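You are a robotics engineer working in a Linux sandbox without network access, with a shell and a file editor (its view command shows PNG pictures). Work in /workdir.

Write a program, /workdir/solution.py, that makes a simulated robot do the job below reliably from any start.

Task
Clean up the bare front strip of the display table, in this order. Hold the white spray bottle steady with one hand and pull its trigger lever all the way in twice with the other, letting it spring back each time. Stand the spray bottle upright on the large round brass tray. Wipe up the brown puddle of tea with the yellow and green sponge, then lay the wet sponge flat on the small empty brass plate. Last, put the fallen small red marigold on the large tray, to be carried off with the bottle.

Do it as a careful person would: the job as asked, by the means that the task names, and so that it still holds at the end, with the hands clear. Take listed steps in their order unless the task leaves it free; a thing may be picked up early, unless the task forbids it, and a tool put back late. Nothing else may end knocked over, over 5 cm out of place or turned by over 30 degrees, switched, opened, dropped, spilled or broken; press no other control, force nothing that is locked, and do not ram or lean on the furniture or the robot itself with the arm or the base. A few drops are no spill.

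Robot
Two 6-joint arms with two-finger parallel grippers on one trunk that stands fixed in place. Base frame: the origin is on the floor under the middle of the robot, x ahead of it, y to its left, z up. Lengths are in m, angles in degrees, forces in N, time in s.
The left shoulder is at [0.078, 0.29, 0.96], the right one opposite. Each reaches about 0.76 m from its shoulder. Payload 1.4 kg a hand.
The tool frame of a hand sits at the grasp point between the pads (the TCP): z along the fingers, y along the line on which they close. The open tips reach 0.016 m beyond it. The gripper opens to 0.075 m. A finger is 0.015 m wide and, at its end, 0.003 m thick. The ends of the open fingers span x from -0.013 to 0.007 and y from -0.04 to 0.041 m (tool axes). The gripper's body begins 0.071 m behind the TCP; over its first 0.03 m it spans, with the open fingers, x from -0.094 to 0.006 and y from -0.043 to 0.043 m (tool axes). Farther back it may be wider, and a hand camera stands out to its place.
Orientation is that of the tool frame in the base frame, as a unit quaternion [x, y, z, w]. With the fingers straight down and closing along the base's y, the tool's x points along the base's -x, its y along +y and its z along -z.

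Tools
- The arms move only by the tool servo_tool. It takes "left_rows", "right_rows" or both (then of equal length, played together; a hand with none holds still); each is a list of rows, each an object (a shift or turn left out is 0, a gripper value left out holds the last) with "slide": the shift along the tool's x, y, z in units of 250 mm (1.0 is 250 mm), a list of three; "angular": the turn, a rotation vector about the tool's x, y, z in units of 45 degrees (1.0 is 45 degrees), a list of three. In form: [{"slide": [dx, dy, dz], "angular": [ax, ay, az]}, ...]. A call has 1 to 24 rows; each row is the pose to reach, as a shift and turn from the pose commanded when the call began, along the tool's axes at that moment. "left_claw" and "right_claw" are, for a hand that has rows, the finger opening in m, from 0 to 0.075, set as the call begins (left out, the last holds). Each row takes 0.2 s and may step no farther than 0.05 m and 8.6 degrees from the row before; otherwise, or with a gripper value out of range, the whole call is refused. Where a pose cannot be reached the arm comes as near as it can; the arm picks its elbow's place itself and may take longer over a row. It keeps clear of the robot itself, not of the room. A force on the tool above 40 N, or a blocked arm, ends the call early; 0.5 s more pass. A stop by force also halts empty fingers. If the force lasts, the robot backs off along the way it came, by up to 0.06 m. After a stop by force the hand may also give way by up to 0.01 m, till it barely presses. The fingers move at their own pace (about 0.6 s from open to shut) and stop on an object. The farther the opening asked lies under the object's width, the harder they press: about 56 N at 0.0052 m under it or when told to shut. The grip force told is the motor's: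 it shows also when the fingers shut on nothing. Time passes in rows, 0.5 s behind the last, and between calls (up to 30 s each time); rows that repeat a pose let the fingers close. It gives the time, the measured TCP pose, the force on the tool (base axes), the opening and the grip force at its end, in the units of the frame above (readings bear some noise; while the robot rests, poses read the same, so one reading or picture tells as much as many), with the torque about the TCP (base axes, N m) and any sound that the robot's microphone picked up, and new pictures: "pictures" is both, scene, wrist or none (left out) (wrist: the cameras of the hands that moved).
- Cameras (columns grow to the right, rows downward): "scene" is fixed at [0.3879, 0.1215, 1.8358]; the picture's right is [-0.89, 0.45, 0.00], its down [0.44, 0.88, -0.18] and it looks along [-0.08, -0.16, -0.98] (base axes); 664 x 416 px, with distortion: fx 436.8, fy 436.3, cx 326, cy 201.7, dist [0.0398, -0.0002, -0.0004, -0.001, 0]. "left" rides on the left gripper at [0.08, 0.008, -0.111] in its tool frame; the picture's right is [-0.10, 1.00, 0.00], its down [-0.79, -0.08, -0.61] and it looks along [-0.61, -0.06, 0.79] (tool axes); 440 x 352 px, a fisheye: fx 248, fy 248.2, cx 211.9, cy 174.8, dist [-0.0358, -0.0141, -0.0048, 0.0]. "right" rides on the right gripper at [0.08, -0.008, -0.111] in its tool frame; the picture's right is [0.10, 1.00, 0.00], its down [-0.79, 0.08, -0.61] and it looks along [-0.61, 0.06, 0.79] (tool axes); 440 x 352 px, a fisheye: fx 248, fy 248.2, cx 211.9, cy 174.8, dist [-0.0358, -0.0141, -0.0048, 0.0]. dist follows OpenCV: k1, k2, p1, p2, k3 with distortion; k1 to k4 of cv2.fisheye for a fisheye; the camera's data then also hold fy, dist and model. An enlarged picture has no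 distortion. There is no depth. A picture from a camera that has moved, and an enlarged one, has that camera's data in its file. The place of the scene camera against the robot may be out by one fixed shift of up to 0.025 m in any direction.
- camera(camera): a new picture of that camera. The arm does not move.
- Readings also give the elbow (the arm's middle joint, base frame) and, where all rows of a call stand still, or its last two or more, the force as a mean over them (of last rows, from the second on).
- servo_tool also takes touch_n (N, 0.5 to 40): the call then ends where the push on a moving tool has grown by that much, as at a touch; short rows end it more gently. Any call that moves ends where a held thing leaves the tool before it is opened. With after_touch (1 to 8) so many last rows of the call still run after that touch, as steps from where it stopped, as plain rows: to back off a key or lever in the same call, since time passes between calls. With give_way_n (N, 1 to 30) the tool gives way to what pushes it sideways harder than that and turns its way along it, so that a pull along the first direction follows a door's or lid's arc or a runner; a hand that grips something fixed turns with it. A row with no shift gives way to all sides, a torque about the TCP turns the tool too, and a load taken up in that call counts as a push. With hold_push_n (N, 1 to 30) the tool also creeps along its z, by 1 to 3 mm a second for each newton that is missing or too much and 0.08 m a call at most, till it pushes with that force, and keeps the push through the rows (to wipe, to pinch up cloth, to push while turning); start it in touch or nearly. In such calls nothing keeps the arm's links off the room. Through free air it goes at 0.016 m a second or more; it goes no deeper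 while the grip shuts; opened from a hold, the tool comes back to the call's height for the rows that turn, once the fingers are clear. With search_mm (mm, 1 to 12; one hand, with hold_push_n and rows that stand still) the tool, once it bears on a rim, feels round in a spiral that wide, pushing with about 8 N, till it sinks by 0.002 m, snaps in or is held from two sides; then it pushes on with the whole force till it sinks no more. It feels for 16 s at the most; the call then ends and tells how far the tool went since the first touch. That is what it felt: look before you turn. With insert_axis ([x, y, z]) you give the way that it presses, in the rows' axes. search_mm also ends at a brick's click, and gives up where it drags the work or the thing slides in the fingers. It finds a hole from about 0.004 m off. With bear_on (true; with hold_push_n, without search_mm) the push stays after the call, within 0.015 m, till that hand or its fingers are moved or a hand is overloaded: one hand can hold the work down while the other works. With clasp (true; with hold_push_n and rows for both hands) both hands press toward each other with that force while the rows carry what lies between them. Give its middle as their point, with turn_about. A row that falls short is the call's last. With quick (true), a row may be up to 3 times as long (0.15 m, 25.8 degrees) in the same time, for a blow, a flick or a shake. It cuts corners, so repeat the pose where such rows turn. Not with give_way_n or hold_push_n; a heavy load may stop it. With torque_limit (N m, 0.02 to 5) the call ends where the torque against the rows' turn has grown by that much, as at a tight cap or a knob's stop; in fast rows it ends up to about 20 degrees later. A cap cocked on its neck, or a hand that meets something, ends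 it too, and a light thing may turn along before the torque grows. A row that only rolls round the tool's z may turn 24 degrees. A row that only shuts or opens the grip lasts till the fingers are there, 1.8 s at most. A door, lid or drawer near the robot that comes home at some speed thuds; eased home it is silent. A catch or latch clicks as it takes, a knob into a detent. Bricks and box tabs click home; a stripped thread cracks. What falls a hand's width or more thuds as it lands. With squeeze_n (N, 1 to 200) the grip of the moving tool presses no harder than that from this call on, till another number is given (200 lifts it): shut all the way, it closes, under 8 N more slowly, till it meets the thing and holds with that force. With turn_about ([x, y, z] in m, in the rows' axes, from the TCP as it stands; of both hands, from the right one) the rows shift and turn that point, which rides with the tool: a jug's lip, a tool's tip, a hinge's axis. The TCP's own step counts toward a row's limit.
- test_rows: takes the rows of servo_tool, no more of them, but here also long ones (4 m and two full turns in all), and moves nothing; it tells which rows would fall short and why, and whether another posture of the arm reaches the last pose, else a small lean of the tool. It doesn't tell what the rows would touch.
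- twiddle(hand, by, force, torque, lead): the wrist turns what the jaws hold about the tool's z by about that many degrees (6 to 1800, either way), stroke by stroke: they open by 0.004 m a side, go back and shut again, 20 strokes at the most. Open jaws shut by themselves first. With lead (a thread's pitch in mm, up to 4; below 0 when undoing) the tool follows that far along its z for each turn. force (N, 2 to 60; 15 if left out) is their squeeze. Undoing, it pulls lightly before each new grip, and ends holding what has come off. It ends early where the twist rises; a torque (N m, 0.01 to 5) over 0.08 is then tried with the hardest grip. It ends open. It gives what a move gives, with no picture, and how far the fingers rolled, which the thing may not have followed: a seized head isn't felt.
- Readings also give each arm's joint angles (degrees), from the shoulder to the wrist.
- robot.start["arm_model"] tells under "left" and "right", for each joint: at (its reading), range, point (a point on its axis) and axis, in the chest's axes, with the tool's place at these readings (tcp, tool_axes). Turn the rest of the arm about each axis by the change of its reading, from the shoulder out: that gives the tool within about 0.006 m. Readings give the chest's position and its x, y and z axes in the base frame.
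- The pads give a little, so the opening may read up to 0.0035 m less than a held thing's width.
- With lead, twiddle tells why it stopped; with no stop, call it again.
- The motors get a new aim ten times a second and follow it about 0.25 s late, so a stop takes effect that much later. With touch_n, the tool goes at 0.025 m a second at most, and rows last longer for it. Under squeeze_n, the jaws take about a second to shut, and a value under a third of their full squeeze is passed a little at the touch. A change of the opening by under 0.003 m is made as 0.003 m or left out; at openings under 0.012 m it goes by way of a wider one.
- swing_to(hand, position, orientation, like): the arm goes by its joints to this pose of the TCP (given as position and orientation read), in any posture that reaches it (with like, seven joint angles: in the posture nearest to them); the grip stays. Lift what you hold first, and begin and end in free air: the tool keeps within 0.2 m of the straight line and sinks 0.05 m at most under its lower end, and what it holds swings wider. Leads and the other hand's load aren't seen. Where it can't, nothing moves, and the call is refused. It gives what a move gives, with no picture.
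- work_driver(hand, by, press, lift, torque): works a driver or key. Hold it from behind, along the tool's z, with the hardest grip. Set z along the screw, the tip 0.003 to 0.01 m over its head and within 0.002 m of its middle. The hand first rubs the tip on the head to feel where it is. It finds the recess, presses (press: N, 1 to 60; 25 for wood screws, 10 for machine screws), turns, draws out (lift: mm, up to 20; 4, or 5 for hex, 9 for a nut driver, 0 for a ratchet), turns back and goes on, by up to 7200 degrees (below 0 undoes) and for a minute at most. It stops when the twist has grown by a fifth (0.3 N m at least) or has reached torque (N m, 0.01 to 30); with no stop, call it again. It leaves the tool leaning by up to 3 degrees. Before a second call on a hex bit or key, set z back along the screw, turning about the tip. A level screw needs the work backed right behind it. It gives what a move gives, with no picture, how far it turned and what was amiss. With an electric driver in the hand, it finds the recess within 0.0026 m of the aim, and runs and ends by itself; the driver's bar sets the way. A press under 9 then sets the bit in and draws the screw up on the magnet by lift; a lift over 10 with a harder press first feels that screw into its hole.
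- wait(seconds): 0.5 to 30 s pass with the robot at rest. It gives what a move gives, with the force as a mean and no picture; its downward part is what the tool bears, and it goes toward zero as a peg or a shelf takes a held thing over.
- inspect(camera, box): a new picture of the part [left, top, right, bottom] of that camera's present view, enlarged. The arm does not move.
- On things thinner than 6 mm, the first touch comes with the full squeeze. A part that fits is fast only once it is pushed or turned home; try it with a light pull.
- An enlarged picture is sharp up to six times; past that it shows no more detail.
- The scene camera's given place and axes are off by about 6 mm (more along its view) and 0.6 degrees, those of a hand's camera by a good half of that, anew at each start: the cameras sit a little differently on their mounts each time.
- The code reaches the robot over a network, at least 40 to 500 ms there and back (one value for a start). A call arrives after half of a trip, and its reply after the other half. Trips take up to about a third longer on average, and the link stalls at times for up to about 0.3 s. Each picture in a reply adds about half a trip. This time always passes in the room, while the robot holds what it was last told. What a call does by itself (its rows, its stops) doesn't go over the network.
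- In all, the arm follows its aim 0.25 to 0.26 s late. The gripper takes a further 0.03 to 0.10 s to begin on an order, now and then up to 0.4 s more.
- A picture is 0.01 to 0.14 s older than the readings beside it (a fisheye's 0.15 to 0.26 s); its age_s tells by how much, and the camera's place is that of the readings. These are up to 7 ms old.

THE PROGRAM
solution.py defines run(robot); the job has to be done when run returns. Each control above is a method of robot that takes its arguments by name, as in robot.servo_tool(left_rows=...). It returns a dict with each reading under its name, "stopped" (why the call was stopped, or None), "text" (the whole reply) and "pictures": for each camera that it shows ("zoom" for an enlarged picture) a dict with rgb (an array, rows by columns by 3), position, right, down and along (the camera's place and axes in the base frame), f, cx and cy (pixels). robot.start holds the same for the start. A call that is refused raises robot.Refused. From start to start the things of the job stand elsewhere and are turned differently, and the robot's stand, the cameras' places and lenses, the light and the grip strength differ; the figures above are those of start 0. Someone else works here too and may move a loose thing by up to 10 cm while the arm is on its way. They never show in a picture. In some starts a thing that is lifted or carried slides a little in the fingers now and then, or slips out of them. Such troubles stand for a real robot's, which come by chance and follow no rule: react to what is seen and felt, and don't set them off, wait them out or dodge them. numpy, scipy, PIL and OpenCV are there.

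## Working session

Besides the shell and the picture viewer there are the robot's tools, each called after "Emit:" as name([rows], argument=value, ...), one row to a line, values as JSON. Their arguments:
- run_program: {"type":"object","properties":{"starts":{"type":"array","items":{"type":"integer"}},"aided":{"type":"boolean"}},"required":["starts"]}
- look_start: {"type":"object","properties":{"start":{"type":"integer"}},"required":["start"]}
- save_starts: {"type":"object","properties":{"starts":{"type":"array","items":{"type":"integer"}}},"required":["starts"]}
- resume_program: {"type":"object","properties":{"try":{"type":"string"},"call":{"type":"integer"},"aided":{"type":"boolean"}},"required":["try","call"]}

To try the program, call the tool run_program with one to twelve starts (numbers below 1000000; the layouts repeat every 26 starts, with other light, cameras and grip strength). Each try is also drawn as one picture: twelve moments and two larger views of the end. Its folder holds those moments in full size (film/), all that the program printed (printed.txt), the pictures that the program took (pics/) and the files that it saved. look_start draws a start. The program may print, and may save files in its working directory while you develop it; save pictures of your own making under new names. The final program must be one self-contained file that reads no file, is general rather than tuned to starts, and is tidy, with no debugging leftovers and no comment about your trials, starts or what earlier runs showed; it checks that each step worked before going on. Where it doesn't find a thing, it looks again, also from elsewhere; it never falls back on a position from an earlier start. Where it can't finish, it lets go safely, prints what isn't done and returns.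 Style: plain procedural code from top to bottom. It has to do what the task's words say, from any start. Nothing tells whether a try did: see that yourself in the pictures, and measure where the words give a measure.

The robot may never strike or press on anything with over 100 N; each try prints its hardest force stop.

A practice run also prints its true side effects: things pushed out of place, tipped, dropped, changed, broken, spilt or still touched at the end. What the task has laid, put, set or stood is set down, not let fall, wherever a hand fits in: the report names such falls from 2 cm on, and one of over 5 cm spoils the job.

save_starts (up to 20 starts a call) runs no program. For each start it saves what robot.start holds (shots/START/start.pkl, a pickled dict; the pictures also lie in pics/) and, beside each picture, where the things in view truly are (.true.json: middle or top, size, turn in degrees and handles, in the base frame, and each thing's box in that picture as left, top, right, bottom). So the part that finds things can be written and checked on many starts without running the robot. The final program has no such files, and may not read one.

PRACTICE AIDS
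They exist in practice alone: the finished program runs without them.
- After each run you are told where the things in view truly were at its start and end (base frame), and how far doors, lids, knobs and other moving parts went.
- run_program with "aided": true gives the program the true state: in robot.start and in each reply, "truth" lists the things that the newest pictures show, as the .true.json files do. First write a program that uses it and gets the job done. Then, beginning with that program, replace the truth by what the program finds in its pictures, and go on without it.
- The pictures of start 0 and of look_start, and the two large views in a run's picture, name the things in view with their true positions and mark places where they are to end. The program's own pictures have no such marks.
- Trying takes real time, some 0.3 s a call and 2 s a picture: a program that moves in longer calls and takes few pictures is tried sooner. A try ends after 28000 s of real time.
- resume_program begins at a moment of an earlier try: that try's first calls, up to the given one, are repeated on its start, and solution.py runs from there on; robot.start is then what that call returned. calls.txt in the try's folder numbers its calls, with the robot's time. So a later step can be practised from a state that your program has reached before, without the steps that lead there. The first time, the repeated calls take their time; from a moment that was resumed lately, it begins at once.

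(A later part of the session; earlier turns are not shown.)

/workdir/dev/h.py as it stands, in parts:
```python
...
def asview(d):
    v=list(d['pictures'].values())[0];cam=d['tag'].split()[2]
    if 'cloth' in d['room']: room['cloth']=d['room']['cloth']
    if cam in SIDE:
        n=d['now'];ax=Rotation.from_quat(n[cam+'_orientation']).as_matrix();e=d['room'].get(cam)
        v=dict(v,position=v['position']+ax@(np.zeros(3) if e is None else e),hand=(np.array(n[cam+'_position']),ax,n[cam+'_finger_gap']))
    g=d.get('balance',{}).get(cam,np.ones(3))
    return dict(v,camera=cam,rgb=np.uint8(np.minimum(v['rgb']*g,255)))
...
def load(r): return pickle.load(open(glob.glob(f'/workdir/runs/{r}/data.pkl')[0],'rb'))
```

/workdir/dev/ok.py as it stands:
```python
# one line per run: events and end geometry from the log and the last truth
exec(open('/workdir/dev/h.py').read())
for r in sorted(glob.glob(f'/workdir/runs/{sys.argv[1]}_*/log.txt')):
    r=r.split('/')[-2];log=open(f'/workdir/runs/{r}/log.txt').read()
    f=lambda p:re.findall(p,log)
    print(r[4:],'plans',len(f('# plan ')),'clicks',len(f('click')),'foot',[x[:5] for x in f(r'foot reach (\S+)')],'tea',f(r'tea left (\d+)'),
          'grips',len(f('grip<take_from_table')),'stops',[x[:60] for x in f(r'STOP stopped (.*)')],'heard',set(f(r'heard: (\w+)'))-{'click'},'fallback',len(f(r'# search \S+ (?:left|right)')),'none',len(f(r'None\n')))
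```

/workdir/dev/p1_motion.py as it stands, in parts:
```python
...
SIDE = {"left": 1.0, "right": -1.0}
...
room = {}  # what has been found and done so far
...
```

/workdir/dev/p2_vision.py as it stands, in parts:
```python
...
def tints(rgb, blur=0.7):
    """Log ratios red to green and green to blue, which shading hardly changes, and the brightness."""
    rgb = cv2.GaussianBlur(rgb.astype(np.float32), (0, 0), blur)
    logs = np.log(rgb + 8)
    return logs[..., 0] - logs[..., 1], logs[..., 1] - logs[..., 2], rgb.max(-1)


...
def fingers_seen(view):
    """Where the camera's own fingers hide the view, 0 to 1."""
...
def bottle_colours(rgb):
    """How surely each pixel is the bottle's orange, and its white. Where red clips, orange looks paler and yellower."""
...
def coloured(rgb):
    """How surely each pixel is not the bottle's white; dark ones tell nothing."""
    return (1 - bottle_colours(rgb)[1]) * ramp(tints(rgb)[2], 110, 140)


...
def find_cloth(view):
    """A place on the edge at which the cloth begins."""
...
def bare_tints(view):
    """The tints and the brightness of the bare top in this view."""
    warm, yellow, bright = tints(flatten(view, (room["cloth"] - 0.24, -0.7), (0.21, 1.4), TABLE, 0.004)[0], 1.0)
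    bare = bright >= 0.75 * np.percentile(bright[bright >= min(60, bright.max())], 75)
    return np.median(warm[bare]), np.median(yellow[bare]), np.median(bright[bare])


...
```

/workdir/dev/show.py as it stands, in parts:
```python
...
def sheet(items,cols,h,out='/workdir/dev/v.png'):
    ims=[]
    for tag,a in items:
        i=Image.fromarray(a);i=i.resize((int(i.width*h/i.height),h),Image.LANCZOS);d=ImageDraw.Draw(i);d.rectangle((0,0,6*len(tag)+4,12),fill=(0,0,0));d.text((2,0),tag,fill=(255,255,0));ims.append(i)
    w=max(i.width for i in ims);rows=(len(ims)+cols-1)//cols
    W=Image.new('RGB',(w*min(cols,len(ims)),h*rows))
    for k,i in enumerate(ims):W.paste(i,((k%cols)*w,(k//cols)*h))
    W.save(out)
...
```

```bash
cd /workdir && python3 dev/ok.py 041; cut -c1-250 runs/041_start1009/log.txt | sed -n 1,120p
```

```text
start1009 plans 16 clicks 0 foot [] tea [] grips 0 stops [] heard set() fallback 0 none 0
1 fold_to<park l n21 at [0.1494 0.4882 1.0686] err [ 0.7 -2.1 -1.4] sag [ 1 -2 -1] az 65.0 p 60.5 r -0.0 F [1.7, -1.4, -0.3] gap 0.075 0.0
2 fold_to<park r n21 at [ 0.1484 -0.4891  1.0684] err [-0.3  1.2 -1.6] sag [ 0  1 -2] az -65.1 p 60.6 r 0.1 F [2.6, 0.4, 0.3] gap 0.075 0.2
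3 look<search camera scene T:spray [0.601, -0.006, 0.885] y102.0 t0 z0.75 trig -0.0
   # search find_cloth scene {place=[0.638 0.    0.75 ]}
4 look<get_ready camera scene T:spray [0.601, -0.006, 0.885] y102.0 t0 z0.75 trig -0.0
5 look<search camera scene T:spray [0.601, -0.006, 0.885] y102.0 t0 z0.75 trig -0.0
6 look<find_bottle camera scene T:spray [0.601, -0.006, 0.885] y102.0 t0 z0.75 trig -0.0
   # candidate {place=[0.5954 0.0097 0.969 ] yaw=282.1 lean=[-0. -0.] match=(0.8771 0.9656)}
   # search <lambda> scene {place=[0.5954 0.0097 0.969 ] yaw=282.1 lean=[-0. -0.] match=(0.8771 0.9656)}
8 look<search camera scene T:spray [0.601, -0.006, 0.885] y102.0 t0 z0.75 trig -0.0
   # search find_tray scene {place=[0.4531 0.2725 0.7701] yaw=-2.084e-06 lean=[ 0. -0.] match=0.8084}
   # plan (left -77.95 15)
9 fold_to<reach l n23 at [0.5673 0.1335 1.0118] err [-2.5  4.5  3.8] sag [-3  4  4] az -77.6 p 15.6 r 0.5 F [-5.3, -0.7, -1.3] gap 0.075 0.1
10 look<take_bottle camera scene T:spray [0.601, -0.006, 0.885] y102.0 t0 z0.75 trig -0.0
11 look<find_bottle camera scene T:spray [0.601, -0.006, 0.885] y102.0 t0 z0.75 trig -0.0
   # candidate {place=[0.5954 0.0097 0.969 ] yaw=282 lean=[-0. -0.] match=(0.8698 0.9759)}
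13 look<look_at_head camera left T:spray [0.601, -0.006, 0.885] y102.0 t0 z0.75 trig -0.0
   # bottle_near left {place=[ 0.606  -0.0511  0.9592] yaw=281.8 lean=[11.6  4.8] match=(0.7956 0.5508)}
15 settle<take_bottle l n8 at [0.5891 0.0236 0.9965] err [-1.6 -0.9 -0.5] sag [-3  4  2] az -78.6 p 14.5 r -2.4 F [2.2, -0.4, 1.1] gap 0.075 0.1
16 look<look_at_head camera left T:spray [0.601, -0.006, 0.885] y102.0 t0 z0.75 trig -0.0
   # bottle_near left {place=[ 0.6116 -0.0803  0.9673] yaw=278.1 lean=[14.2  7.2] match=(0.6965 0.2326)}
18 settle<take_bottle l n3 at [ 0.5962 -0.0053  1.0082] err [ 1.5 -0.1  2. ] sag [-2  4  4] az -77.7 p 14.7 r -3.3 F [-8.3, 2.3, -0.5] gap 0.075 0.2
19 settle<take_bottle l n1 at [ 0.5955 -0.005   1.0059] err [ 0.5  0.1 -0.4] sag [-2  4  4] az -77.7 p 15.0 r -4.0 F [-8.6, 2.3, -1.6] gap 0.075 0.0
20 look<look_at_head camera left T:spray [0.601, -0.006, 0.885] y102.0 t0 z0.75 trig -0.0
   # bottle_near left {place=[ 0.6179 -0.1199  0.9616] yaw=277 lean=[18.1 12.8] match=(0.6845 0.1847)}
22 fold_to<park l n23 at [0.152  0.4892 1.0741] err [ 3.3 -1.1  4.1] sag [ 3 -1  4] az 64.6 p 60.6 r 0.9 F [1.3, -0.9, 1.0] gap 0.075 0.0
23 look<search camera scene T:spray [0.601, -0.005, 0.885] y104.0 t0 z0.75 trig -0.0
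24 look<find_bottle camera scene T:spray [0.601, -0.005, 0.885] y104.0 t0 z0.75 trig -0.0
   # candidate {place=[0.5961 0.0106 0.969 ] yaw=284.6 lean=[-0. -0.] match=(0.8799 0.964)}
   # search <lambda> scene {place=[0.5961 0.0106 0.969 ] yaw=284.6 lean=[-0. -0.] match=(0.8799 0.964)}
26 look<search camera scene T:spray [0.601, -0.005, 0.885] y104.0 t0 z0.75 trig -0.0
   # search find_tray scene {place=[0.4531 0.2725 0.7701] yaw=-1.35e-05 lean=[ 0. -0.] match=0.8088}
   # plan (left -75.44 15)
27 fold_to<reach l n22 at [0.5653 0.1316 1.0103] err [-0.1  2.9  2.3] sag [0 3 2] az -74.8 p 15.6 r 0.2 F [0.2, -0.3, 0.2] gap 0.075 0.0
28 look<take_bottle camera scene T:spray [0.601, -0.005, 0.885] y104.0 t0 z0.75 trig -0.0
29 look<find_bottle camera scene T:spray [0.601, -0.005, 0.885] y104.0 t0 z0.75 trig -0.0
   # candidate {place=[0.5961 0.0106 0.969 ] yaw=284.6 lean=[-0. -0.] match=(0.8722 0.9745)}
31 look<look_at_head camera left T:spray [0.601, -0.005, 0.885] y104.0 t0 z0.75 trig -0.0
   # bottle_near left {place=[ 0.6082 -0.0349  0.9613] yaw=287.6 lean=[6.2 6.9] match=(0.7879 0.7079)}
33 settle<take_bottle l n7 at [0.5894 0.0416 0.9993] err [-0.8  1.5 -0. ] sag [0 5 1] az -75.9 p 14.6 r -4.8 F [-10.0, 1.2, -0.2] gap 0.075 0.1
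34 settle<take_bottle l n1 at [0.59   0.04   1.0011] err [0.8 0.3 0.8] sag [1 5 2] az -75.5 p 14.7 r -4.9 F [-5.7, 1.1, -1.4] gap 0.075 0.0
35 look<look_at_head camera left T:spray [0.601, -0.005, 0.885] y104.0 t0 z0.75 trig -0.0
   # bottle_near left {place=[ 0.6145 -0.0841  0.9646] yaw=281.9 lean=[16.5  9.5] match=(0.7048 0.3753)}
37 fold_to<park l n22 at [0.1485 0.4856 1.0711] err [-0.2 -4.7  1.1] sag [ 0 -5  1] az 65.1 p 60.1 r 1.0 F [2.5, -1.0, -1.1] gap 0.075 0.1
38 look<search camera scene T:spray [0.601, -0.005, 0.885] y104.0 t0 z0.75 trig -0.0
39 look<find_bottle camera scene T:spray [0.601, -0.005, 0.885] y104.0 t0 z0.75 trig -0.0
   # candidate {place=[0.5961 0.0106 0.969 ] yaw=284.6 lean=[-0. -0.] match=(0.8801 0.9637)}
   # search <lambda> scene {place=[0.5961 0.0106 0.969 ] yaw=284.6 lean=[-0. -0.] match=(0.8801 0.9637)}
41 look<search camera scene T:spray [0.601, -0.005, 0.885] y104.0 t0 z0.75 trig -0.0
   # search find_tray scene {place=[0.4532 0.2725 0.7701] yaw=-1.911e-05 lean=[ 0. -0.] match=0.8071}
   # plan (left -63.45 25)
42 fold_to<reach l n21 at [0.5389 0.1221 1.013 ] err [-1.1  3.   5. ] sag [-1  3  5] az -62.7 p 24.9 r -0.1 F [-5.3, 1.0, -1.4] gap 0.075 0.1
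43 look<take_bottle camera scene T:spray [0.601, -0.005, 0.885] y104.0 t0 z0.75 trig -0.0
44 look<find_bottle camera scene T:spray [0.601, -0.005, 0.885] y104.0 t0 z0.75 trig -0.0
   # candidate {place=[0.5961 0.0106 0.969 ] yaw=284.6 lean=[-0. -0.] match=(0.8749 0.9713)}
46 look<look_at_head camera left T:spray [0.601, -0.005, 0.885] y104.0 t0 z0.75 trig -0.0
   # bottle_near left {place=[ 0.6111 -0.0283  0.9597] yaw=284.5 lean=[4.9 4.4] match=(0.8486 0.6057)}
48 settle<take_bottle l n7 at [0.5762 0.0395 1.0016] err [ 0.1 -0.9  2.7] sag [0 2 8] az -64.2 p 24.5 r -1.1 F [-6.5, 2.3, -1.1] gap 0.075 0.1
49 settle<take_bottle l n1 at [0.5769 0.0392 1.0013] err [ 1.8 -0.8  2.6] sag [ 2  2 11] az -63.5 p 24.7 r -1.5 F [-3.1, 2.0, 0.2] gap 0.075 0.0
50 settle<take_bottle l n1 at [0.5759 0.0394 0.9996] err [ 0.8 -0.6  1. ] sag [ 3  1 11] az -63.7 p 24.8 r -1.7 F [0.3, 1.0, 1.4] gap 0.075 0.0
51 look<look_at_head camera left T:spray [0.601, -0.005, 0.885] y104.0 t0 z0.75 trig -0.0
   # bottle_near left {place=[ 0.6223 -0.0603  0.9548] yaw=294.2 lean=[18.7  9.5] match=(0.7594 0.3759)}
53 settle<take_bottle l n3 at [0.5848 0.011  0.9922] err [-2.7  2.7 -2.2] sag [ 0  4 10] az -63.3 p 25.4 r -0.5 F [-10.9, 3.4, -2.0] gap 0.075 0.1
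54 settle<take_bottle l n1 at [0.5876 0.0079 0.9934] err [ 0.1 -0.5 -0.5] sag [0 3 9] az -63.5 p 25.1 r -0.3 F [-11.1, 4.6, -1.5] gap 0.075 0.2
55 look<look_at_head camera left T:spray [0.601, -0.005, 0.885] y104.0 t0 z0.75 trig -0.0
   # bottle_near left {place=[ 0.6341 -0.0805  0.9543] yaw=291.8 lean=[18.4 13.5] match=(0.6923 0.2826)}
57 settle<take_bottle l n2 at [ 0.6018 -0.0121  0.9959] err [ 2.8 -0.1  2.4] sag [ 3  3 12] az -63.1 p 24.8 r -3.0 F [-2.8, 1.2, -0.6] gap 0.075 0.0
58 settle<take_bottle l n1 at [ 0.6003 -0.0125  0.9941] err [ 1.2 -0.6  0.9] sag [ 4  2 13] az -63.3 p 24.9 r -3.8 F [0.8, 0.8, 1.2] gap 0.075 0.0
59 look<look_at_head camera left T:spray [0.601, -0.005, 0.885] y104.0 t0 z0.75 trig -0.0
   # bottle_near left {place=[ 0.6401 -0.1079  0.953 ] yaw=291.9 lean=[19.2 14.2] match=(0.7153 0.3489)}
61 fold_to<park l n23 at [0.1501 0.49   1.0705] err [ 1.4 -0.3  0.5] sag [1 0 1] az 64.5 p 61.1 r 0.9 F [0.1, 1.0, 1.7] gap 0.075 0.0
62 look<search camera scene T:spray [0.602, -0.003, 0.885] y108.0 t0 z0.75 trig -0.0
63 look<find_bottle camera scene T:spray [0.602, -0.003, 0.885] y108.0 t0 z0.75 trig -0.0
   # candidate {place=[0.5963 0.0119 0.969 ] yaw=288.4 lean=[-0. -0.] match=(0.8838 0.9612)}
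   # search <lambda> scene {place=[0.5963 0.0119 0.969 ] yaw=288.4 lean=[-0. -0.] match=(0.8838 0.9612)}
65 look<search camera scene T:spray [0.602, -0.003, 0.885] y108.0 t0 z0.75 trig -0.0
   # search find_tray scene {place=[0.4531 0.2725 0.7701] yaw=1.288e-05 lean=[ 0. -0.] match=0.8084}
   # plan (left -65.58 25)
66 fold_to<reach l n22 at [0.5443 0.1291 1.0088] err [-0.8  6.4  0.8] sag [-1  6  1] az -64.8 p 25.7 r 0.4 F [-4.3, 0.6, -1.2] gap 0.075 0.1
67 look<take_bottle camera scene T:spray [0.602, -0.003, 0.885] y108.0 t0 z0.75 trig -0.0
68 look<find_bottle camera scene T:spray [0.602, -0.003, 0.885] y108.0 t0 z0.75 trig -0.0
   # candidate {place=[0.5963 0.0119 0.969 ] yaw=288.5 lean=[-0. -0.] match=(0.8769 0.9707)}
70 look<look_at_head camera left T:spray [0.602, -0.003, 0.885] y108.0 t0 z0.75 trig -0.0
   # bottle_near left {place=[ 0.6088 -0.0229  0.9604] yaw=288.1 lean=[4.8 2.7] match=(0.8577 0.7153)}
72 settle<take_bottle l n6 at [0.5762 0.0463 0.9997] err [-1.1 -1.1  1.4] sag [-1  6  1] az -66.0 p 24.9 r -0.1 F [-8.0, 2.6, -2.1] gap 0.075 0.1
73 look<look_at_head camera left T:spray [0.602, -0.003, 0.885] y108.0 t0 z0.75 trig -0.0
   # bottle_near left {place=[ 0.6179 -0.0597  0.9541] yaw=291.5 lean=[18.8 12.1] match=(0.744 0.3748)}
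75 fold_to<park l n22 at [0.1527 0.4885 1.067 ] err [ 4.  -1.8 -3. ] sag [ 4 -2 -3] az 64.8 p 60.1 r -0.0 F [-0.1, -2.4, -2.2] gap 0.075 0.1
76 look<search camera scene T:spray [0.602, -0.003, 0.885] y108.0 t0 z0.75 trig -0.0
77 look<find_bottle camera scene T:spray [0.602, -0.003, 0.885] y108.0 t0 z0.75 trig -0.0
   # candidate {place=[0.5963 0.0119 0.969 ] yaw=288.4 lean=[-0. -0.] match=(0.8826 0.9619)}
   # search <lambda> scene {place=[0.5963 0.0119 0.969 ] yaw=288.4 lean=[-0. -0.] match=(0.8826 0.9619)}
79 look<search camera scene T:spray [0.602, -0.003, 0.885] y108.0 t0 z0.75 trig -0.0
   # search find_tray scene {place=[0.4531 0.2725 0.7701] yaw=1.311e-05 lean=[ 0. -0.] match=0.8105}
   # plan (left -71.56 15)
80 fold_to<reach l n22 at [0.5553 0.1309 1.0082] err [-2.4  3.2  0.2] sag [-2  3  0] az -70.9 p 15.4 r -0.7 F [-4.3, 0.0, 0.2] gap 0.075 0.1
81 look<take_bottle camera scene T:spray [0.602, -0.003, 0.885] y108.0 t0 z0.75 trig -0.0
82 look<find_bottle camera scene T:spray [0.602, -0.003, 0.885] y108.0 t0 z0.75 trig -0.0
   # candidate {place=[0.5963 0.0119 0.969 ] yaw=288.5 lean=[-0. -0.] match=(0.8764 0.9715)}
84 look<look_at_head camera left T:spray [0.602, -0.003, 0.885] y108.0 t0 z0.75 trig -0.0
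   # bottle_near left {place=[ 0.6068 -0.0302  0.961 ] yaw=287.5 lean=[7.6 6.8] match=(0.7855 0.5552)}
86 settle<take_bottle l n7 at [0.5812 0.0429 1.0007] err [-2.  -0.2  1.3] sag [-3  3  1] az -72.3 p 14.5 r -3.5 F [-5.6, 1.3, 0.6] gap 0.075 0.2
87 look<look_at_head camera left T:spray [0.602, -0.003, 0.885] y108.0 t0 z0.75 trig -0.0
   # bottle_near left {place=[ 0.619  -0.0738  0.9632] yaw=288.7 lean=[17.2  7.2] match=(0.7242 0.3195)}
89 fold_to<park l n21 at [0.1518 0.4871 1.0694] err [ 3.1 -3.2 -0.6] sag [ 3 -3 -1] az 65.1 p 59.6 r -0.0 F [1.4, -0.7, 0.2] gap 0.075 0.0
90 look<search camera scene T:spray [0.602, -0.003, 0.885] y108.0 t0 z0.75 trig -0.0
91 look<find_bottle camera scene T:spray [0.602, -0.003, 0.885] y108.0 t0 z0.75 trig -0.0
   # candidate {place=[0.5963 0.0119 0.969 ] yaw=288.4 lean=[-0. -0.] match=(0.8835 0.9616)}
   # search <lambda> scene {place=[0.5963 0.0119 0.969 ] yaw=288.4 lean=[-0. -0.] match=(0.8835 0.9616)}
93 look<search camera scene T:spray [0.602, -0.003, 0.885] y108.0 t0 z0.75 trig -0.0
   # search find_tray scene {place=[0.4531 0.2725 0.7701] yaw=1.044e-05 lean=[ 0. -0.] match=0.8075}
   # plan (left -65.6 25)
94 fold_to<reach l n22 at [0.5438 0.125  1.0095] err [-1.3  2.3  1.5] sag [-1  2  2] az -65.2 p 25.0 r -0.4 F [-8.7, -0.4, -2.8] gap 0.075 0.0
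95 look<take_bottle camera scene T:spray [0.602, -0.003, 0.885] y108.0 t0 z0.75 trig -0.0
96 look<find_bottle camera scene T:spray [0.602, -0.003, 0.885] y108.0 t0 z0.75 trig -0.0
   # candidate {place=[0.5963 0.0119 0.969 ] yaw=288.5 lean=[-0. -0.] match=(0.8776 0.97)}
98 look<look_at_head camera left T:spray [0.602, -0.003, 0.885] y108.0 t0 z0.75 trig -0.0
   # bottle_near left {place=[ 0.6078 -0.0187  0.9607] yaw=288.7 lean=[5.7 3.1] match=(0.8498 0.7478)}
100 settle<take_bottle l n6 at [0.5732 0.0499 1.0007] err [-2.5 -1.4  1.1] sag [-3  1  3] az -66.1 p 24.8 r -0.4 F [-8.6, 2.4, -2.1] gap 0.075 0.1
101 settle<take_bottle l n1 at [0.575  0.0504 0.9996] err [-0.3 -0.7 -0.1] sag [-4  0  2] az -65.9 p 24.8 r -0.3 F [-5.2, 1.2, -1.4] gap 0.075 0.1
```

```bash
cd /workdir && cat dev/h.py dev/pics.py dev/t31.py; python3 dev/pics.py 4 380 '041_start1009:inspect left:8'
```

```text
import pickle,glob,sys,re,json,time
sys.path.insert(0,'/workdir/dev');from show import sheet
exec(open('/workdir/dev/p1_motion.py').read()+open('/workdir/dev/p2_vision.py').read())
np.set_printoptions(precision=2,suppress=True,linewidth=200)
def truth(s):
    T={}
    for c in ('scene','left','right'):
        for t in json.load(open(f'/workdir/shots/{s%26 if s>=40 else s}/pics/000_{c}.true.json'))['things']: T.setdefault(t['name'],t)
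    return T
def overlay(view,d):
    im=view['rgb'].copy()
    for ch,col in((1,(0,255,0)),(0,(0,255,255))):
        cs,_=cv2.findContours(np.uint8(d[...,ch]>0.5),cv2.RETR_LIST,cv2.CHAIN_APPROX_NONE);cv2.drawContours(im,cs,-1,col,1)
    return im
from scipy.spatial.transform import Rotation
def asview(d):
    v=list(d['pictures'].values())[0];cam=d['tag'].split()[2]
    if 'cloth' in d['room']: room['cloth']=d['room']['cloth']
    if cam in SIDE:
        n=d['now'];ax=Rotation.from_quat(n[cam+'_orientation']).as_matrix();e=d['room'].get(cam)
        v=dict(v,position=v['position']+ax@(np.zeros(3) if e is None else e),hand=(np.array(n[cam+'_position']),ax,n[cam+'_finger_gap']))
    g=d.get('balance',{}).get(cam,np.ones(3))
    return dict(v,camera=cam,rgb=np.uint8(np.minimum(v['rgb']*g,255)))
def tr(d,name):
    return next((np.array(t['centre']) for t in d['truth'] or [] if t['name']==name),None)
def load(r): return pickle.load(open(glob.glob(f'/workdir/runs/{r}/data.pkl')[0],'rb'))
# usage: pics.py COLS H run:regex[:max] ...
exec(open('/workdir/dev/h.py').read())
items=[]
for a in sys.argv[3:]:
    r,pat,*m=a.split(':')
    L=[d for d in load(r) if re.search(pat,d['tag'])][:int(m[0]) if m else 99]
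    items+=[(r[9:]+' '+d['tag'],asview(d)['rgb']) for d in L]
sheet(items,int(sys.argv[1]),int(sys.argv[2]))
exec(open('/workdir/dev/h.py').read())
OLD={};exec(open('/workdir/dev/p1_motion.py').read()+open('/workdir/dev/p2_before.py').read(),OLD)
from multiprocessing import Pool
def job(r):
    log=open(f'/workdir/runs/{r}/log.txt').read();out=[];rng=np.random.default_rng(1)
    for hand in SIDE:
        F=re.findall(r'bottle_near '+hand+r' \{place=\[(.*?)\] yaw=(\S+) lean=\[(.*?)\] match=\((\S+) ',log)
        L=[d for d in load(r) if f'inspect {hand} bottle_near' in d['tag']]
        for k in range(min(len(L),len(F),2 if hand=='left' else 3)):
            if float(F[k][3])<0.5: F[k]=F[k-1]
            v=asview(L[k]);p=np.array(F[k][0].split(),float);yaw=float(F[k][1])
            g=p+rng.uniform(-1,1,3)*(0.02 if k==0 else 0.006)
            f=bottle_from_hand(v,g,yaw);o=OLD['bottle_from_hand'](v,g,yaw)
            out.append((r,hand,k,np.percentile(v['rgb'].max(-1),95),1000*np.linalg.norm(f['place']-p),1000*np.linalg.norm(o['place']-p),*f['match'],*o['match']))
    return out
R=[]
with Pool(2) as P:
    for o in P.map(job,[r.split('/')[-2] for r in sorted(glob.glob('/workdir/runs/0[23][0-9]*/data.pkl'))]): R+=o
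A=np.array([r[3:] for r in R]);print(len(A));print(np.percentile(A,[0,2,10,50,90,98,100],axis=0))
for r in R:
    if abs(r[4]-r[5])>1.5 or r[6]<0.7: print(*r[:3],np.array(r[3:]))
```

View /workdir/dev/v.png

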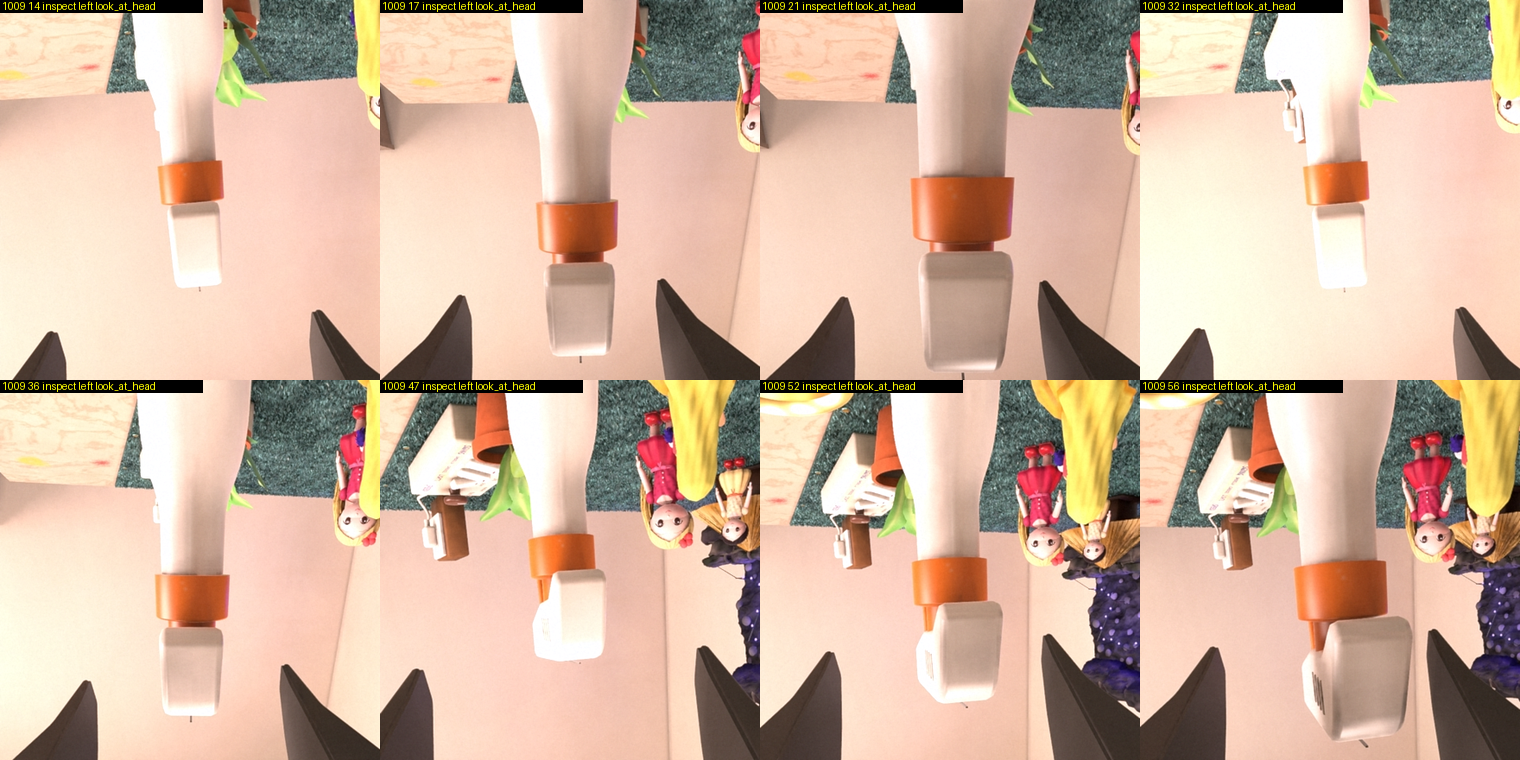

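```bash
cd /workdir && cat > dev/t50.py <<'EOF'
exec(open('/workdir/dev/h.py').read())
D=load('041_start1009')
print(D[-1]['balance'])
L=[d for d in D if 'inspect left' in d['tag']][:3]
items=[]
room['cloth']=D[-1]['room']['cloth']
for d in L:
    raw=list(d['pictures'].values())[0]['rgb'];v=asview(d)
    items+=[('raw',raw),('bal',v['rgb']),('coloured',np.uint8(np.dstack([coloured(v['rgb'])]*3)*255)),('orange',np.uint8(np.dstack([bottle_colours(v['rgb'])[0]]*3)*255))]
    h,w=raw.shape[:2]
    print(raw[int(h*.3),w//2],v['rgb'][int(h*.3),w//2],raw[int(h*.78),w//2],v['rgb'][int(h*.78),w//2])
for c in ('left','right','scene'):
    items.append((c,cv2.imread(f'/workdir/runs/041_start1009/pics/000_{c}.png')[...,::-1].copy()))
sheet(items,4,330)
EOF
python3 dev/t50.py
```

```text
{'scene': array([1.02, 1.  , 1.05]), 'right': array([1.06, 1.  , 1.  ]), 'left': array([1.  , 1.  , 1.06])}
[223 183 153] [223 183 162] [255 226 193] [255 226 205]
[202 169 142] [202 169 151] [207 173 147] [207 173 156]
[207 171 146] [207 171 155] [193 161 135] [193 161 143]
```

View /workdir/dev/v.png

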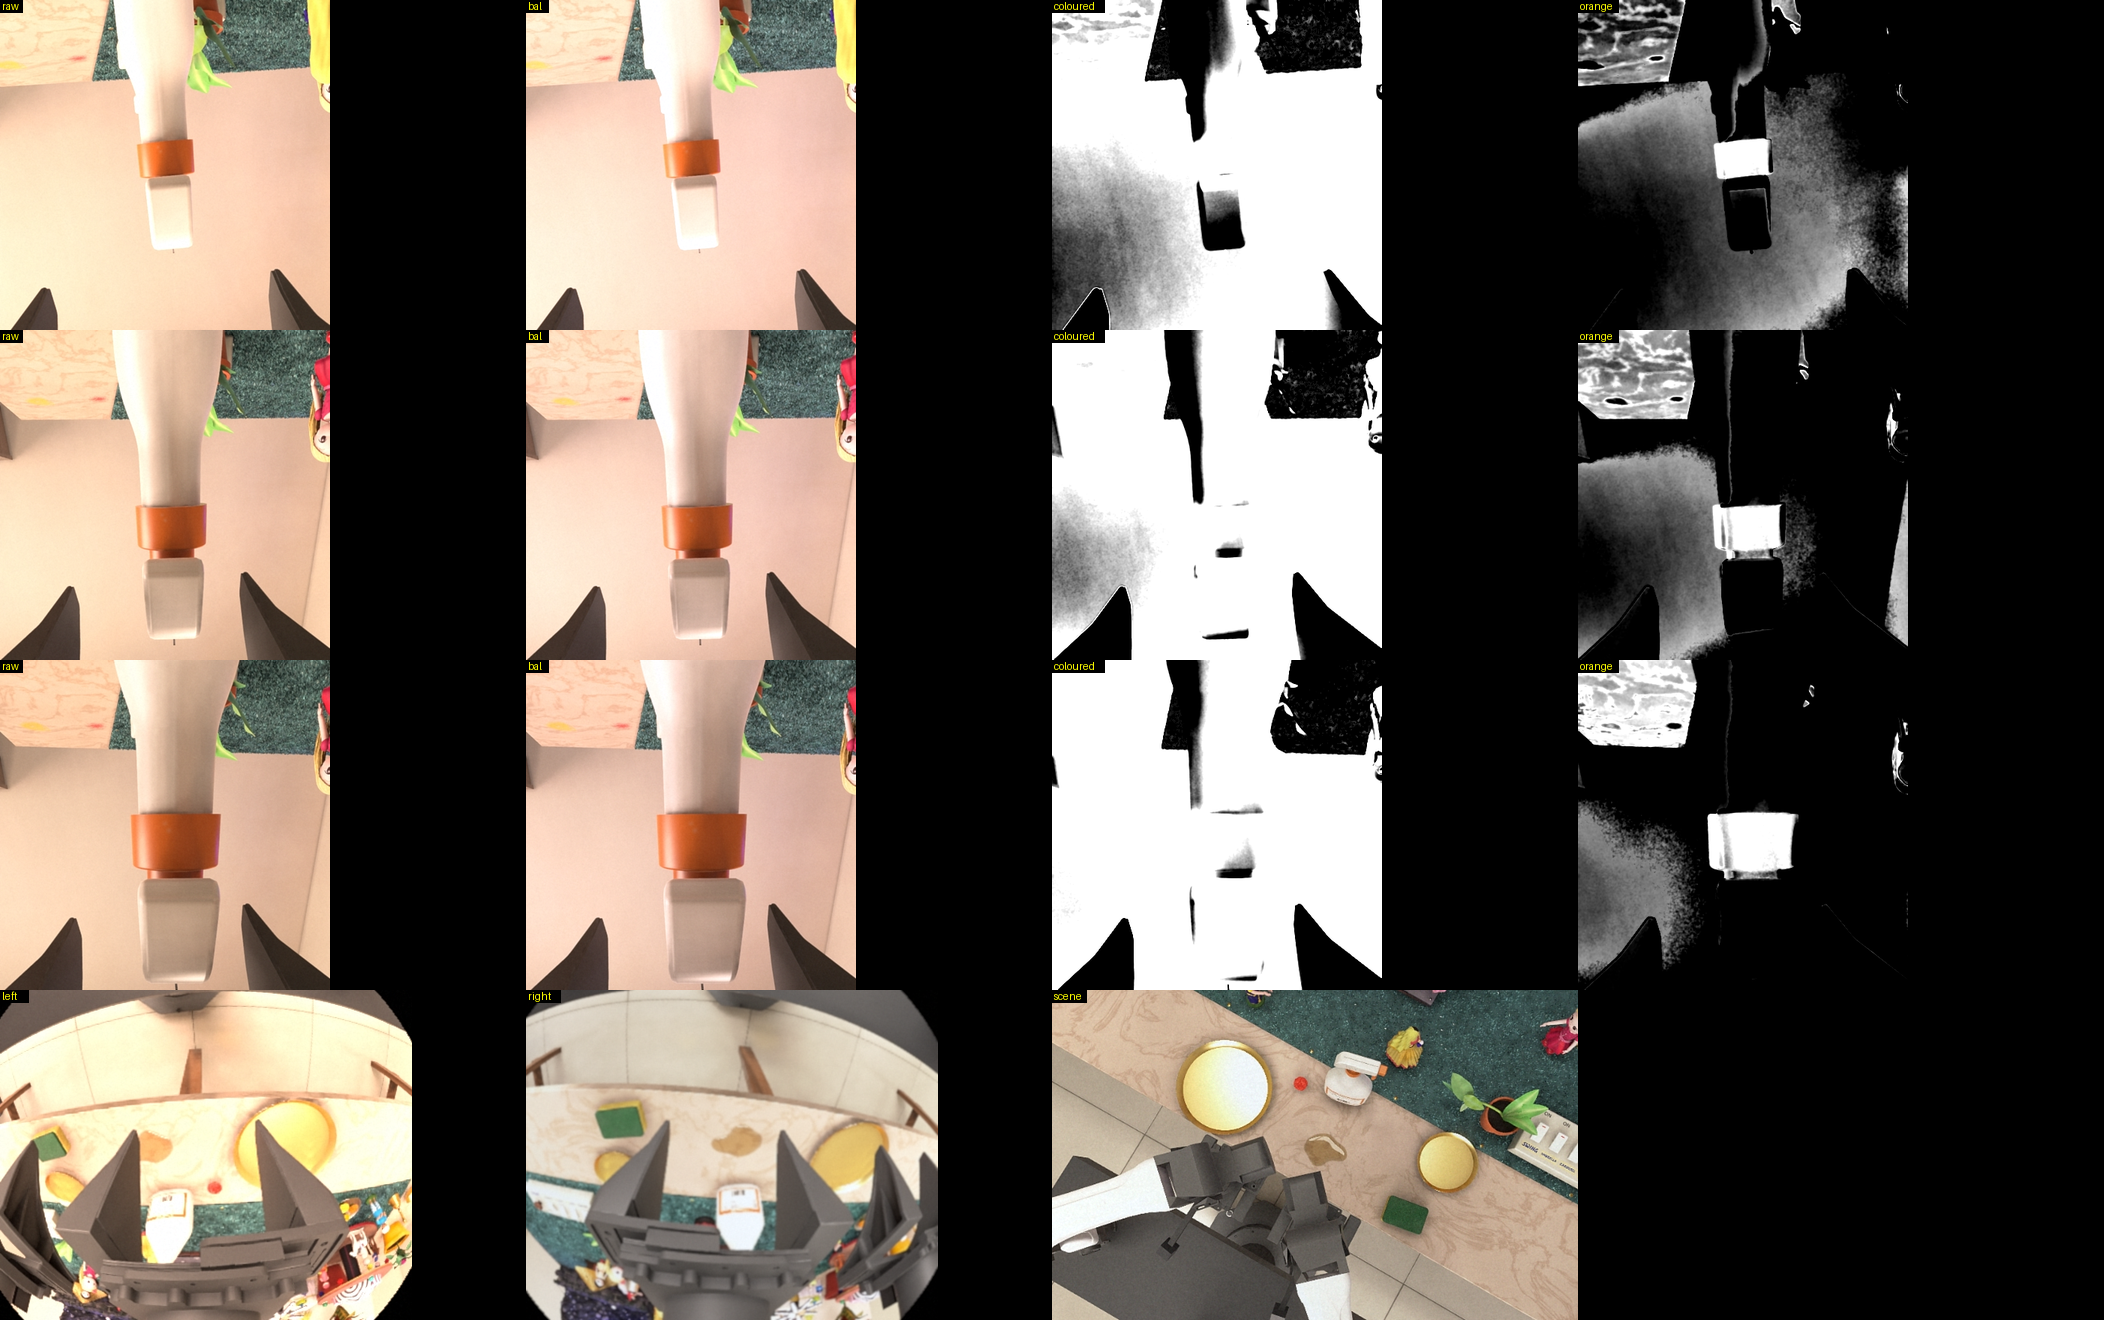

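```bash
cd /workdir && cat > dev/t51.py <<'EOF'
exec(open('/workdir/dev/h.py').read())
import os
R=[]
for p in sorted(glob.glob('/workdir/shots/*/start.pkl')):
    s=int(p.split('/')[-2]);S=pickle.load(open(p,'rb'))
    room['cloth']=0.635
    c=find_cloth(S['pictures']['scene']);room['cloth']=c['place'][0]
    for cam in SIDE:
        v=S['pictures'][cam]
        b=bare_tints(v)
        w,y,br=tints(v['rgb'],1.5)
        box=(slice(275,340),slice(150,280))
        fm=fingers_seen(dict(v,hand=(np.array(S[cam+'_position']),Rotation.from_quat(S[cam+'_orientation']).as_matrix(),0.075)))>0.99
        fm=ndimage.binary_erosion(fm,iterations=3)
        R.append((s,cam=='left',*b,np.median(w[box]),np.median(y[box]),np.median(br[box]),np.median(w[fm]),np.median(y[fm]),np.median(br[fm])))
R=np.array(R);np.save('/workdir/dev/t51.npy',R)
print(np.percentile(R[:,2:],[0,2,10,50,90,98,100],axis=0))
ok=R[:,4]<240
print(ok.sum(),len(R))
for a,b in((2,5),(3,6),(2,8),(3,9)):
    k=np.polyfit(R[ok,b],R[ok,a],1);print(a,b,k,np.std(R[ok,a]-np.polyval(k,R[ok,b])),np.mean(R[ok,a]-R[ok,b]),np.std(R[ok,a]-R[ok,b]))
print(R[~ok][:60])
EOF
python3 dev/t51.py
```

```text
[[  0.     0.02 138.84  -0.04  -0.06  53.85  -0.03  -0.05  61.64]
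 [  0.01   0.03 184.5   -0.02  -0.06  66.22  -0.01  -0.03  73.76]
 [  0.06   0.06 201.01   0.    -0.02  73.07   0.01  -0.01  80.36]
 [  0.1    0.1  228.77   0.04   0.01  86.6    0.04   0.03  95.25]
 [  0.14   0.14 252.4    0.07   0.04 102.68   0.08   0.06 113.17]
 [  0.17   0.17 254.29   0.09   0.07 109.49   0.09   0.09 119.46]
 [  0.22   0.19 254.64   0.14   0.08 116.42   0.15   0.1  132.65]]
200 280
2 5 [0.95 0.08] 0.014081519047205143 0.07783503711223602 0.014138433740665762
3 6 [1.08 0.09] 0.009235890001863974 0.09165720105171203 0.009502304965419742
2 8 [0.93 0.07] 0.014220003398424738 0.0691186386346817 0.014336333088889902
3 9 [1.03 0.07] 0.009891251318220114 0.0734090393781662 0.009934464650182174
[[  0.     0.     0.14   0.12 246.96   0.06   0.03  96.26   0.07   0.04 116.92]
 [  1.     1.     0.13   0.11 251.81   0.08   0.03  89.62   0.09   0.04  95.07]
 [  1.     0.     0.09   0.09 252.46   0.04   0.01 106.1    0.05   0.02 116.38]
 [ 12.     1.     0.01   0.05 253.78   0.    -0.01  98.46   0.01   0.   108.09]
 [ 12.     0.     0.05   0.07 245.09  -0.01  -0.01  97.72  -0.     0.01 108.9 ]
 [ 18.     1.     0.06   0.11 253.87   0.04   0.04  95.26   0.05   0.06 107.87]
 [ 18.     0.     0.06   0.13 253.81   0.05   0.05  99.89   0.06   0.06 114.1 ]
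 [ 20.     1.     0.09   0.12 247.64   0.03   0.04  91.73   0.04   0.06 102.1 ]
 [200.     1.     0.04   0.1  254.24   0.05   0.02 104.13   0.06   0.04 108.19]
 [203.     1.     0.1    0.13 247.72   0.04   0.04  95.73   0.06   0.08 105.53]
 [208.     1.     0.09   0.11 244.13   0.04   0.04  88.34   0.05   0.06 101.54]
 [ 21.     0.     0.01   0.07 254.24  -0.     0.   106.04   0.     0.02 110.95]
 [211.     0.     0.02   0.05 253.91   0.04  -0.02 114.35   0.04  -0.   129.48]
 [212.     1.     0.09   0.14 252.83   0.05   0.04  93.84   0.06   0.06 107.45]
 [212.     0.     0.06   0.11 250.49   0.03   0.03 100.31   0.04   0.04 108.38]
 [214.     1.     0.13   0.1  241.37   0.06   0.01  91.23   0.06   0.02 100.94]
 [215.     1.     0.05   0.14 254.36   0.06   0.05 102.99   0.06   0.07 114.27]
 [216.     1.     0.1    0.12 252.03   0.03   0.01  92.55   0.04   0.03 104.47]
 [217.     1.     0.03   0.08 254.23   0.01   0.    95.69   0.02   0.02 106.46]
 [217.     0.     0.09   0.08 251.27   0.04  -0.    96.41   0.05   0.02 116.32]
 [219.     1.     0.11   0.08 249.8    0.05   0.    90.67   0.07   0.03 104.02]
 [219.     0.     0.09   0.07 250.85   0.02  -0.02 102.38   0.03   0.   110.68]
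 [220.     0.     0.11   0.16 252.4    0.04   0.05  94.6    0.04   0.07 110.51]
 [227.     1.     0.13   0.15 244.     0.07   0.05  90.53   0.08   0.07 101.05]
 [229.     1.     0.06   0.05 245.62   0.01  -0.03 100.71   0.02  -0.   103.56]
 [231.     0.     0.15   0.15 245.81   0.08   0.04 104.64   0.08   0.06 114.32]
 [233.     0.     0.11   0.12 248.21   0.04   0.03 102.65   0.06   0.06 118.95]
 [239.     1.     0.09   0.11 252.4    0.03   0.02  90.88   0.03   0.03 101.81]
 [240.     1.     0.14   0.1  245.89   0.06   0.01  94.75   0.07   0.03  99.75]
 [241.     1.     0.1    0.11 245.86   0.05   0.02  88.64   0.07   0.05  95.86]
 [241.     0.     0.08   0.1  243.59   0.03   0.02  99.95   0.05   0.04 112.47]
 [243.     1.     0.07   0.03 245.15   0.    -0.06  90.27   0.01  -0.05  98.47]
 [245.     0.     0.14   0.09 243.65   0.07   0.01 105.93   0.08   0.03 111.1 ]
 [246.     0.     0.22   0.19 252.09   0.14   0.08 106.62   0.15   0.1  107.17]
 [ 25.     0.     0.1    0.13 254.13   0.06   0.04 116.05   0.07   0.06 127.65]
 [251.     1.     0.05   0.11 244.68   0.01   0.03  90.02   0.02   0.06 104.18]
 [251.     0.     0.1    0.16 249.88   0.05   0.08 103.09   0.06   0.09 115.97]
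 [252.     1.     0.09   0.08 248.67   0.05   0.01  89.41   0.06   0.02 102.63]
 [252.     0.     0.06   0.08 253.77   0.04   0.   104.83   0.05   0.03 116.04]
 [253.     1.     0.08   0.1  250.74   0.01   0.01  92.81   0.02   0.03 103.86]
 [254.     1.     0.01   0.08 254.45   0.05   0.   107.02   0.06   0.02 113.19]
 [254.     0.     0.08   0.08 243.05   0.03  -0.01  99.02   0.04   0.02  90.83]
 [255.     0.     0.01   0.09 254.35   0.03   0.02 116.42   0.04   0.04 132.65]
 [259.     1.     0.11   0.1  243.85   0.02  -0.01  81.97   0.03   0.01  95.45]
 [ 26.     1.     0.06   0.08 253.7    0.02  -0.01 100.17   0.03   0.01 113.17]
 [261.     1.     0.03   0.17 254.52   0.07   0.08  99.87   0.08   0.1  110.12]
 [262.     0.     0.1    0.09 241.75   0.03  -0.    96.25   0.03   0.01 112.97]
 [264.     1.     0.04   0.11 254.04   0.     0.01  95.06   0.01   0.03 105.01]
 [265.     0.     0.08   0.05 240.33   0.    -0.03 105.84   0.01  -0.02 113.96]
 [266.     1.     0.09   0.07 243.88   0.03  -0.01  97.15   0.03   0.   100.92]
 [268.     1.     0.08   0.09 242.53  -0.01   0.01  85.32  -0.     0.02  90.57]
 [269.     1.     0.05   0.13 254.04   0.06   0.05  93.06   0.08   0.07 111.98]
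 [269.     0.     0.05   0.11 251.96   0.07   0.04 112.58   0.08   0.05 123.42]
 [ 27.     0.     0.06   0.05 242.32  -0.    -0.03 107.34   0.01  -0.01 114.09]
 [270.     1.     0.05   0.06 240.21   0.    -0.01  92.14   0.01  -0.    93.01]
 [270.     0.     0.09   0.06 247.47   0.03  -0.02  96.01   0.04  -0.   109.04]
 [271.     1.     0.03   0.07 254.45   0.    -0.02  97.12   0.02   0.   113.18]
 [273.     1.     0.08   0.06 243.43   0.03  -0.03  86.52   0.03  -0.01 100.71]
 [273.     0.     0.12   0.08 240.23   0.05  -0.   109.3    0.06   0.02 120.16]
 [278.     1.     0.09   0.14 244.63   0.04   0.05  87.18   0.05   0.07 103.58]]
```

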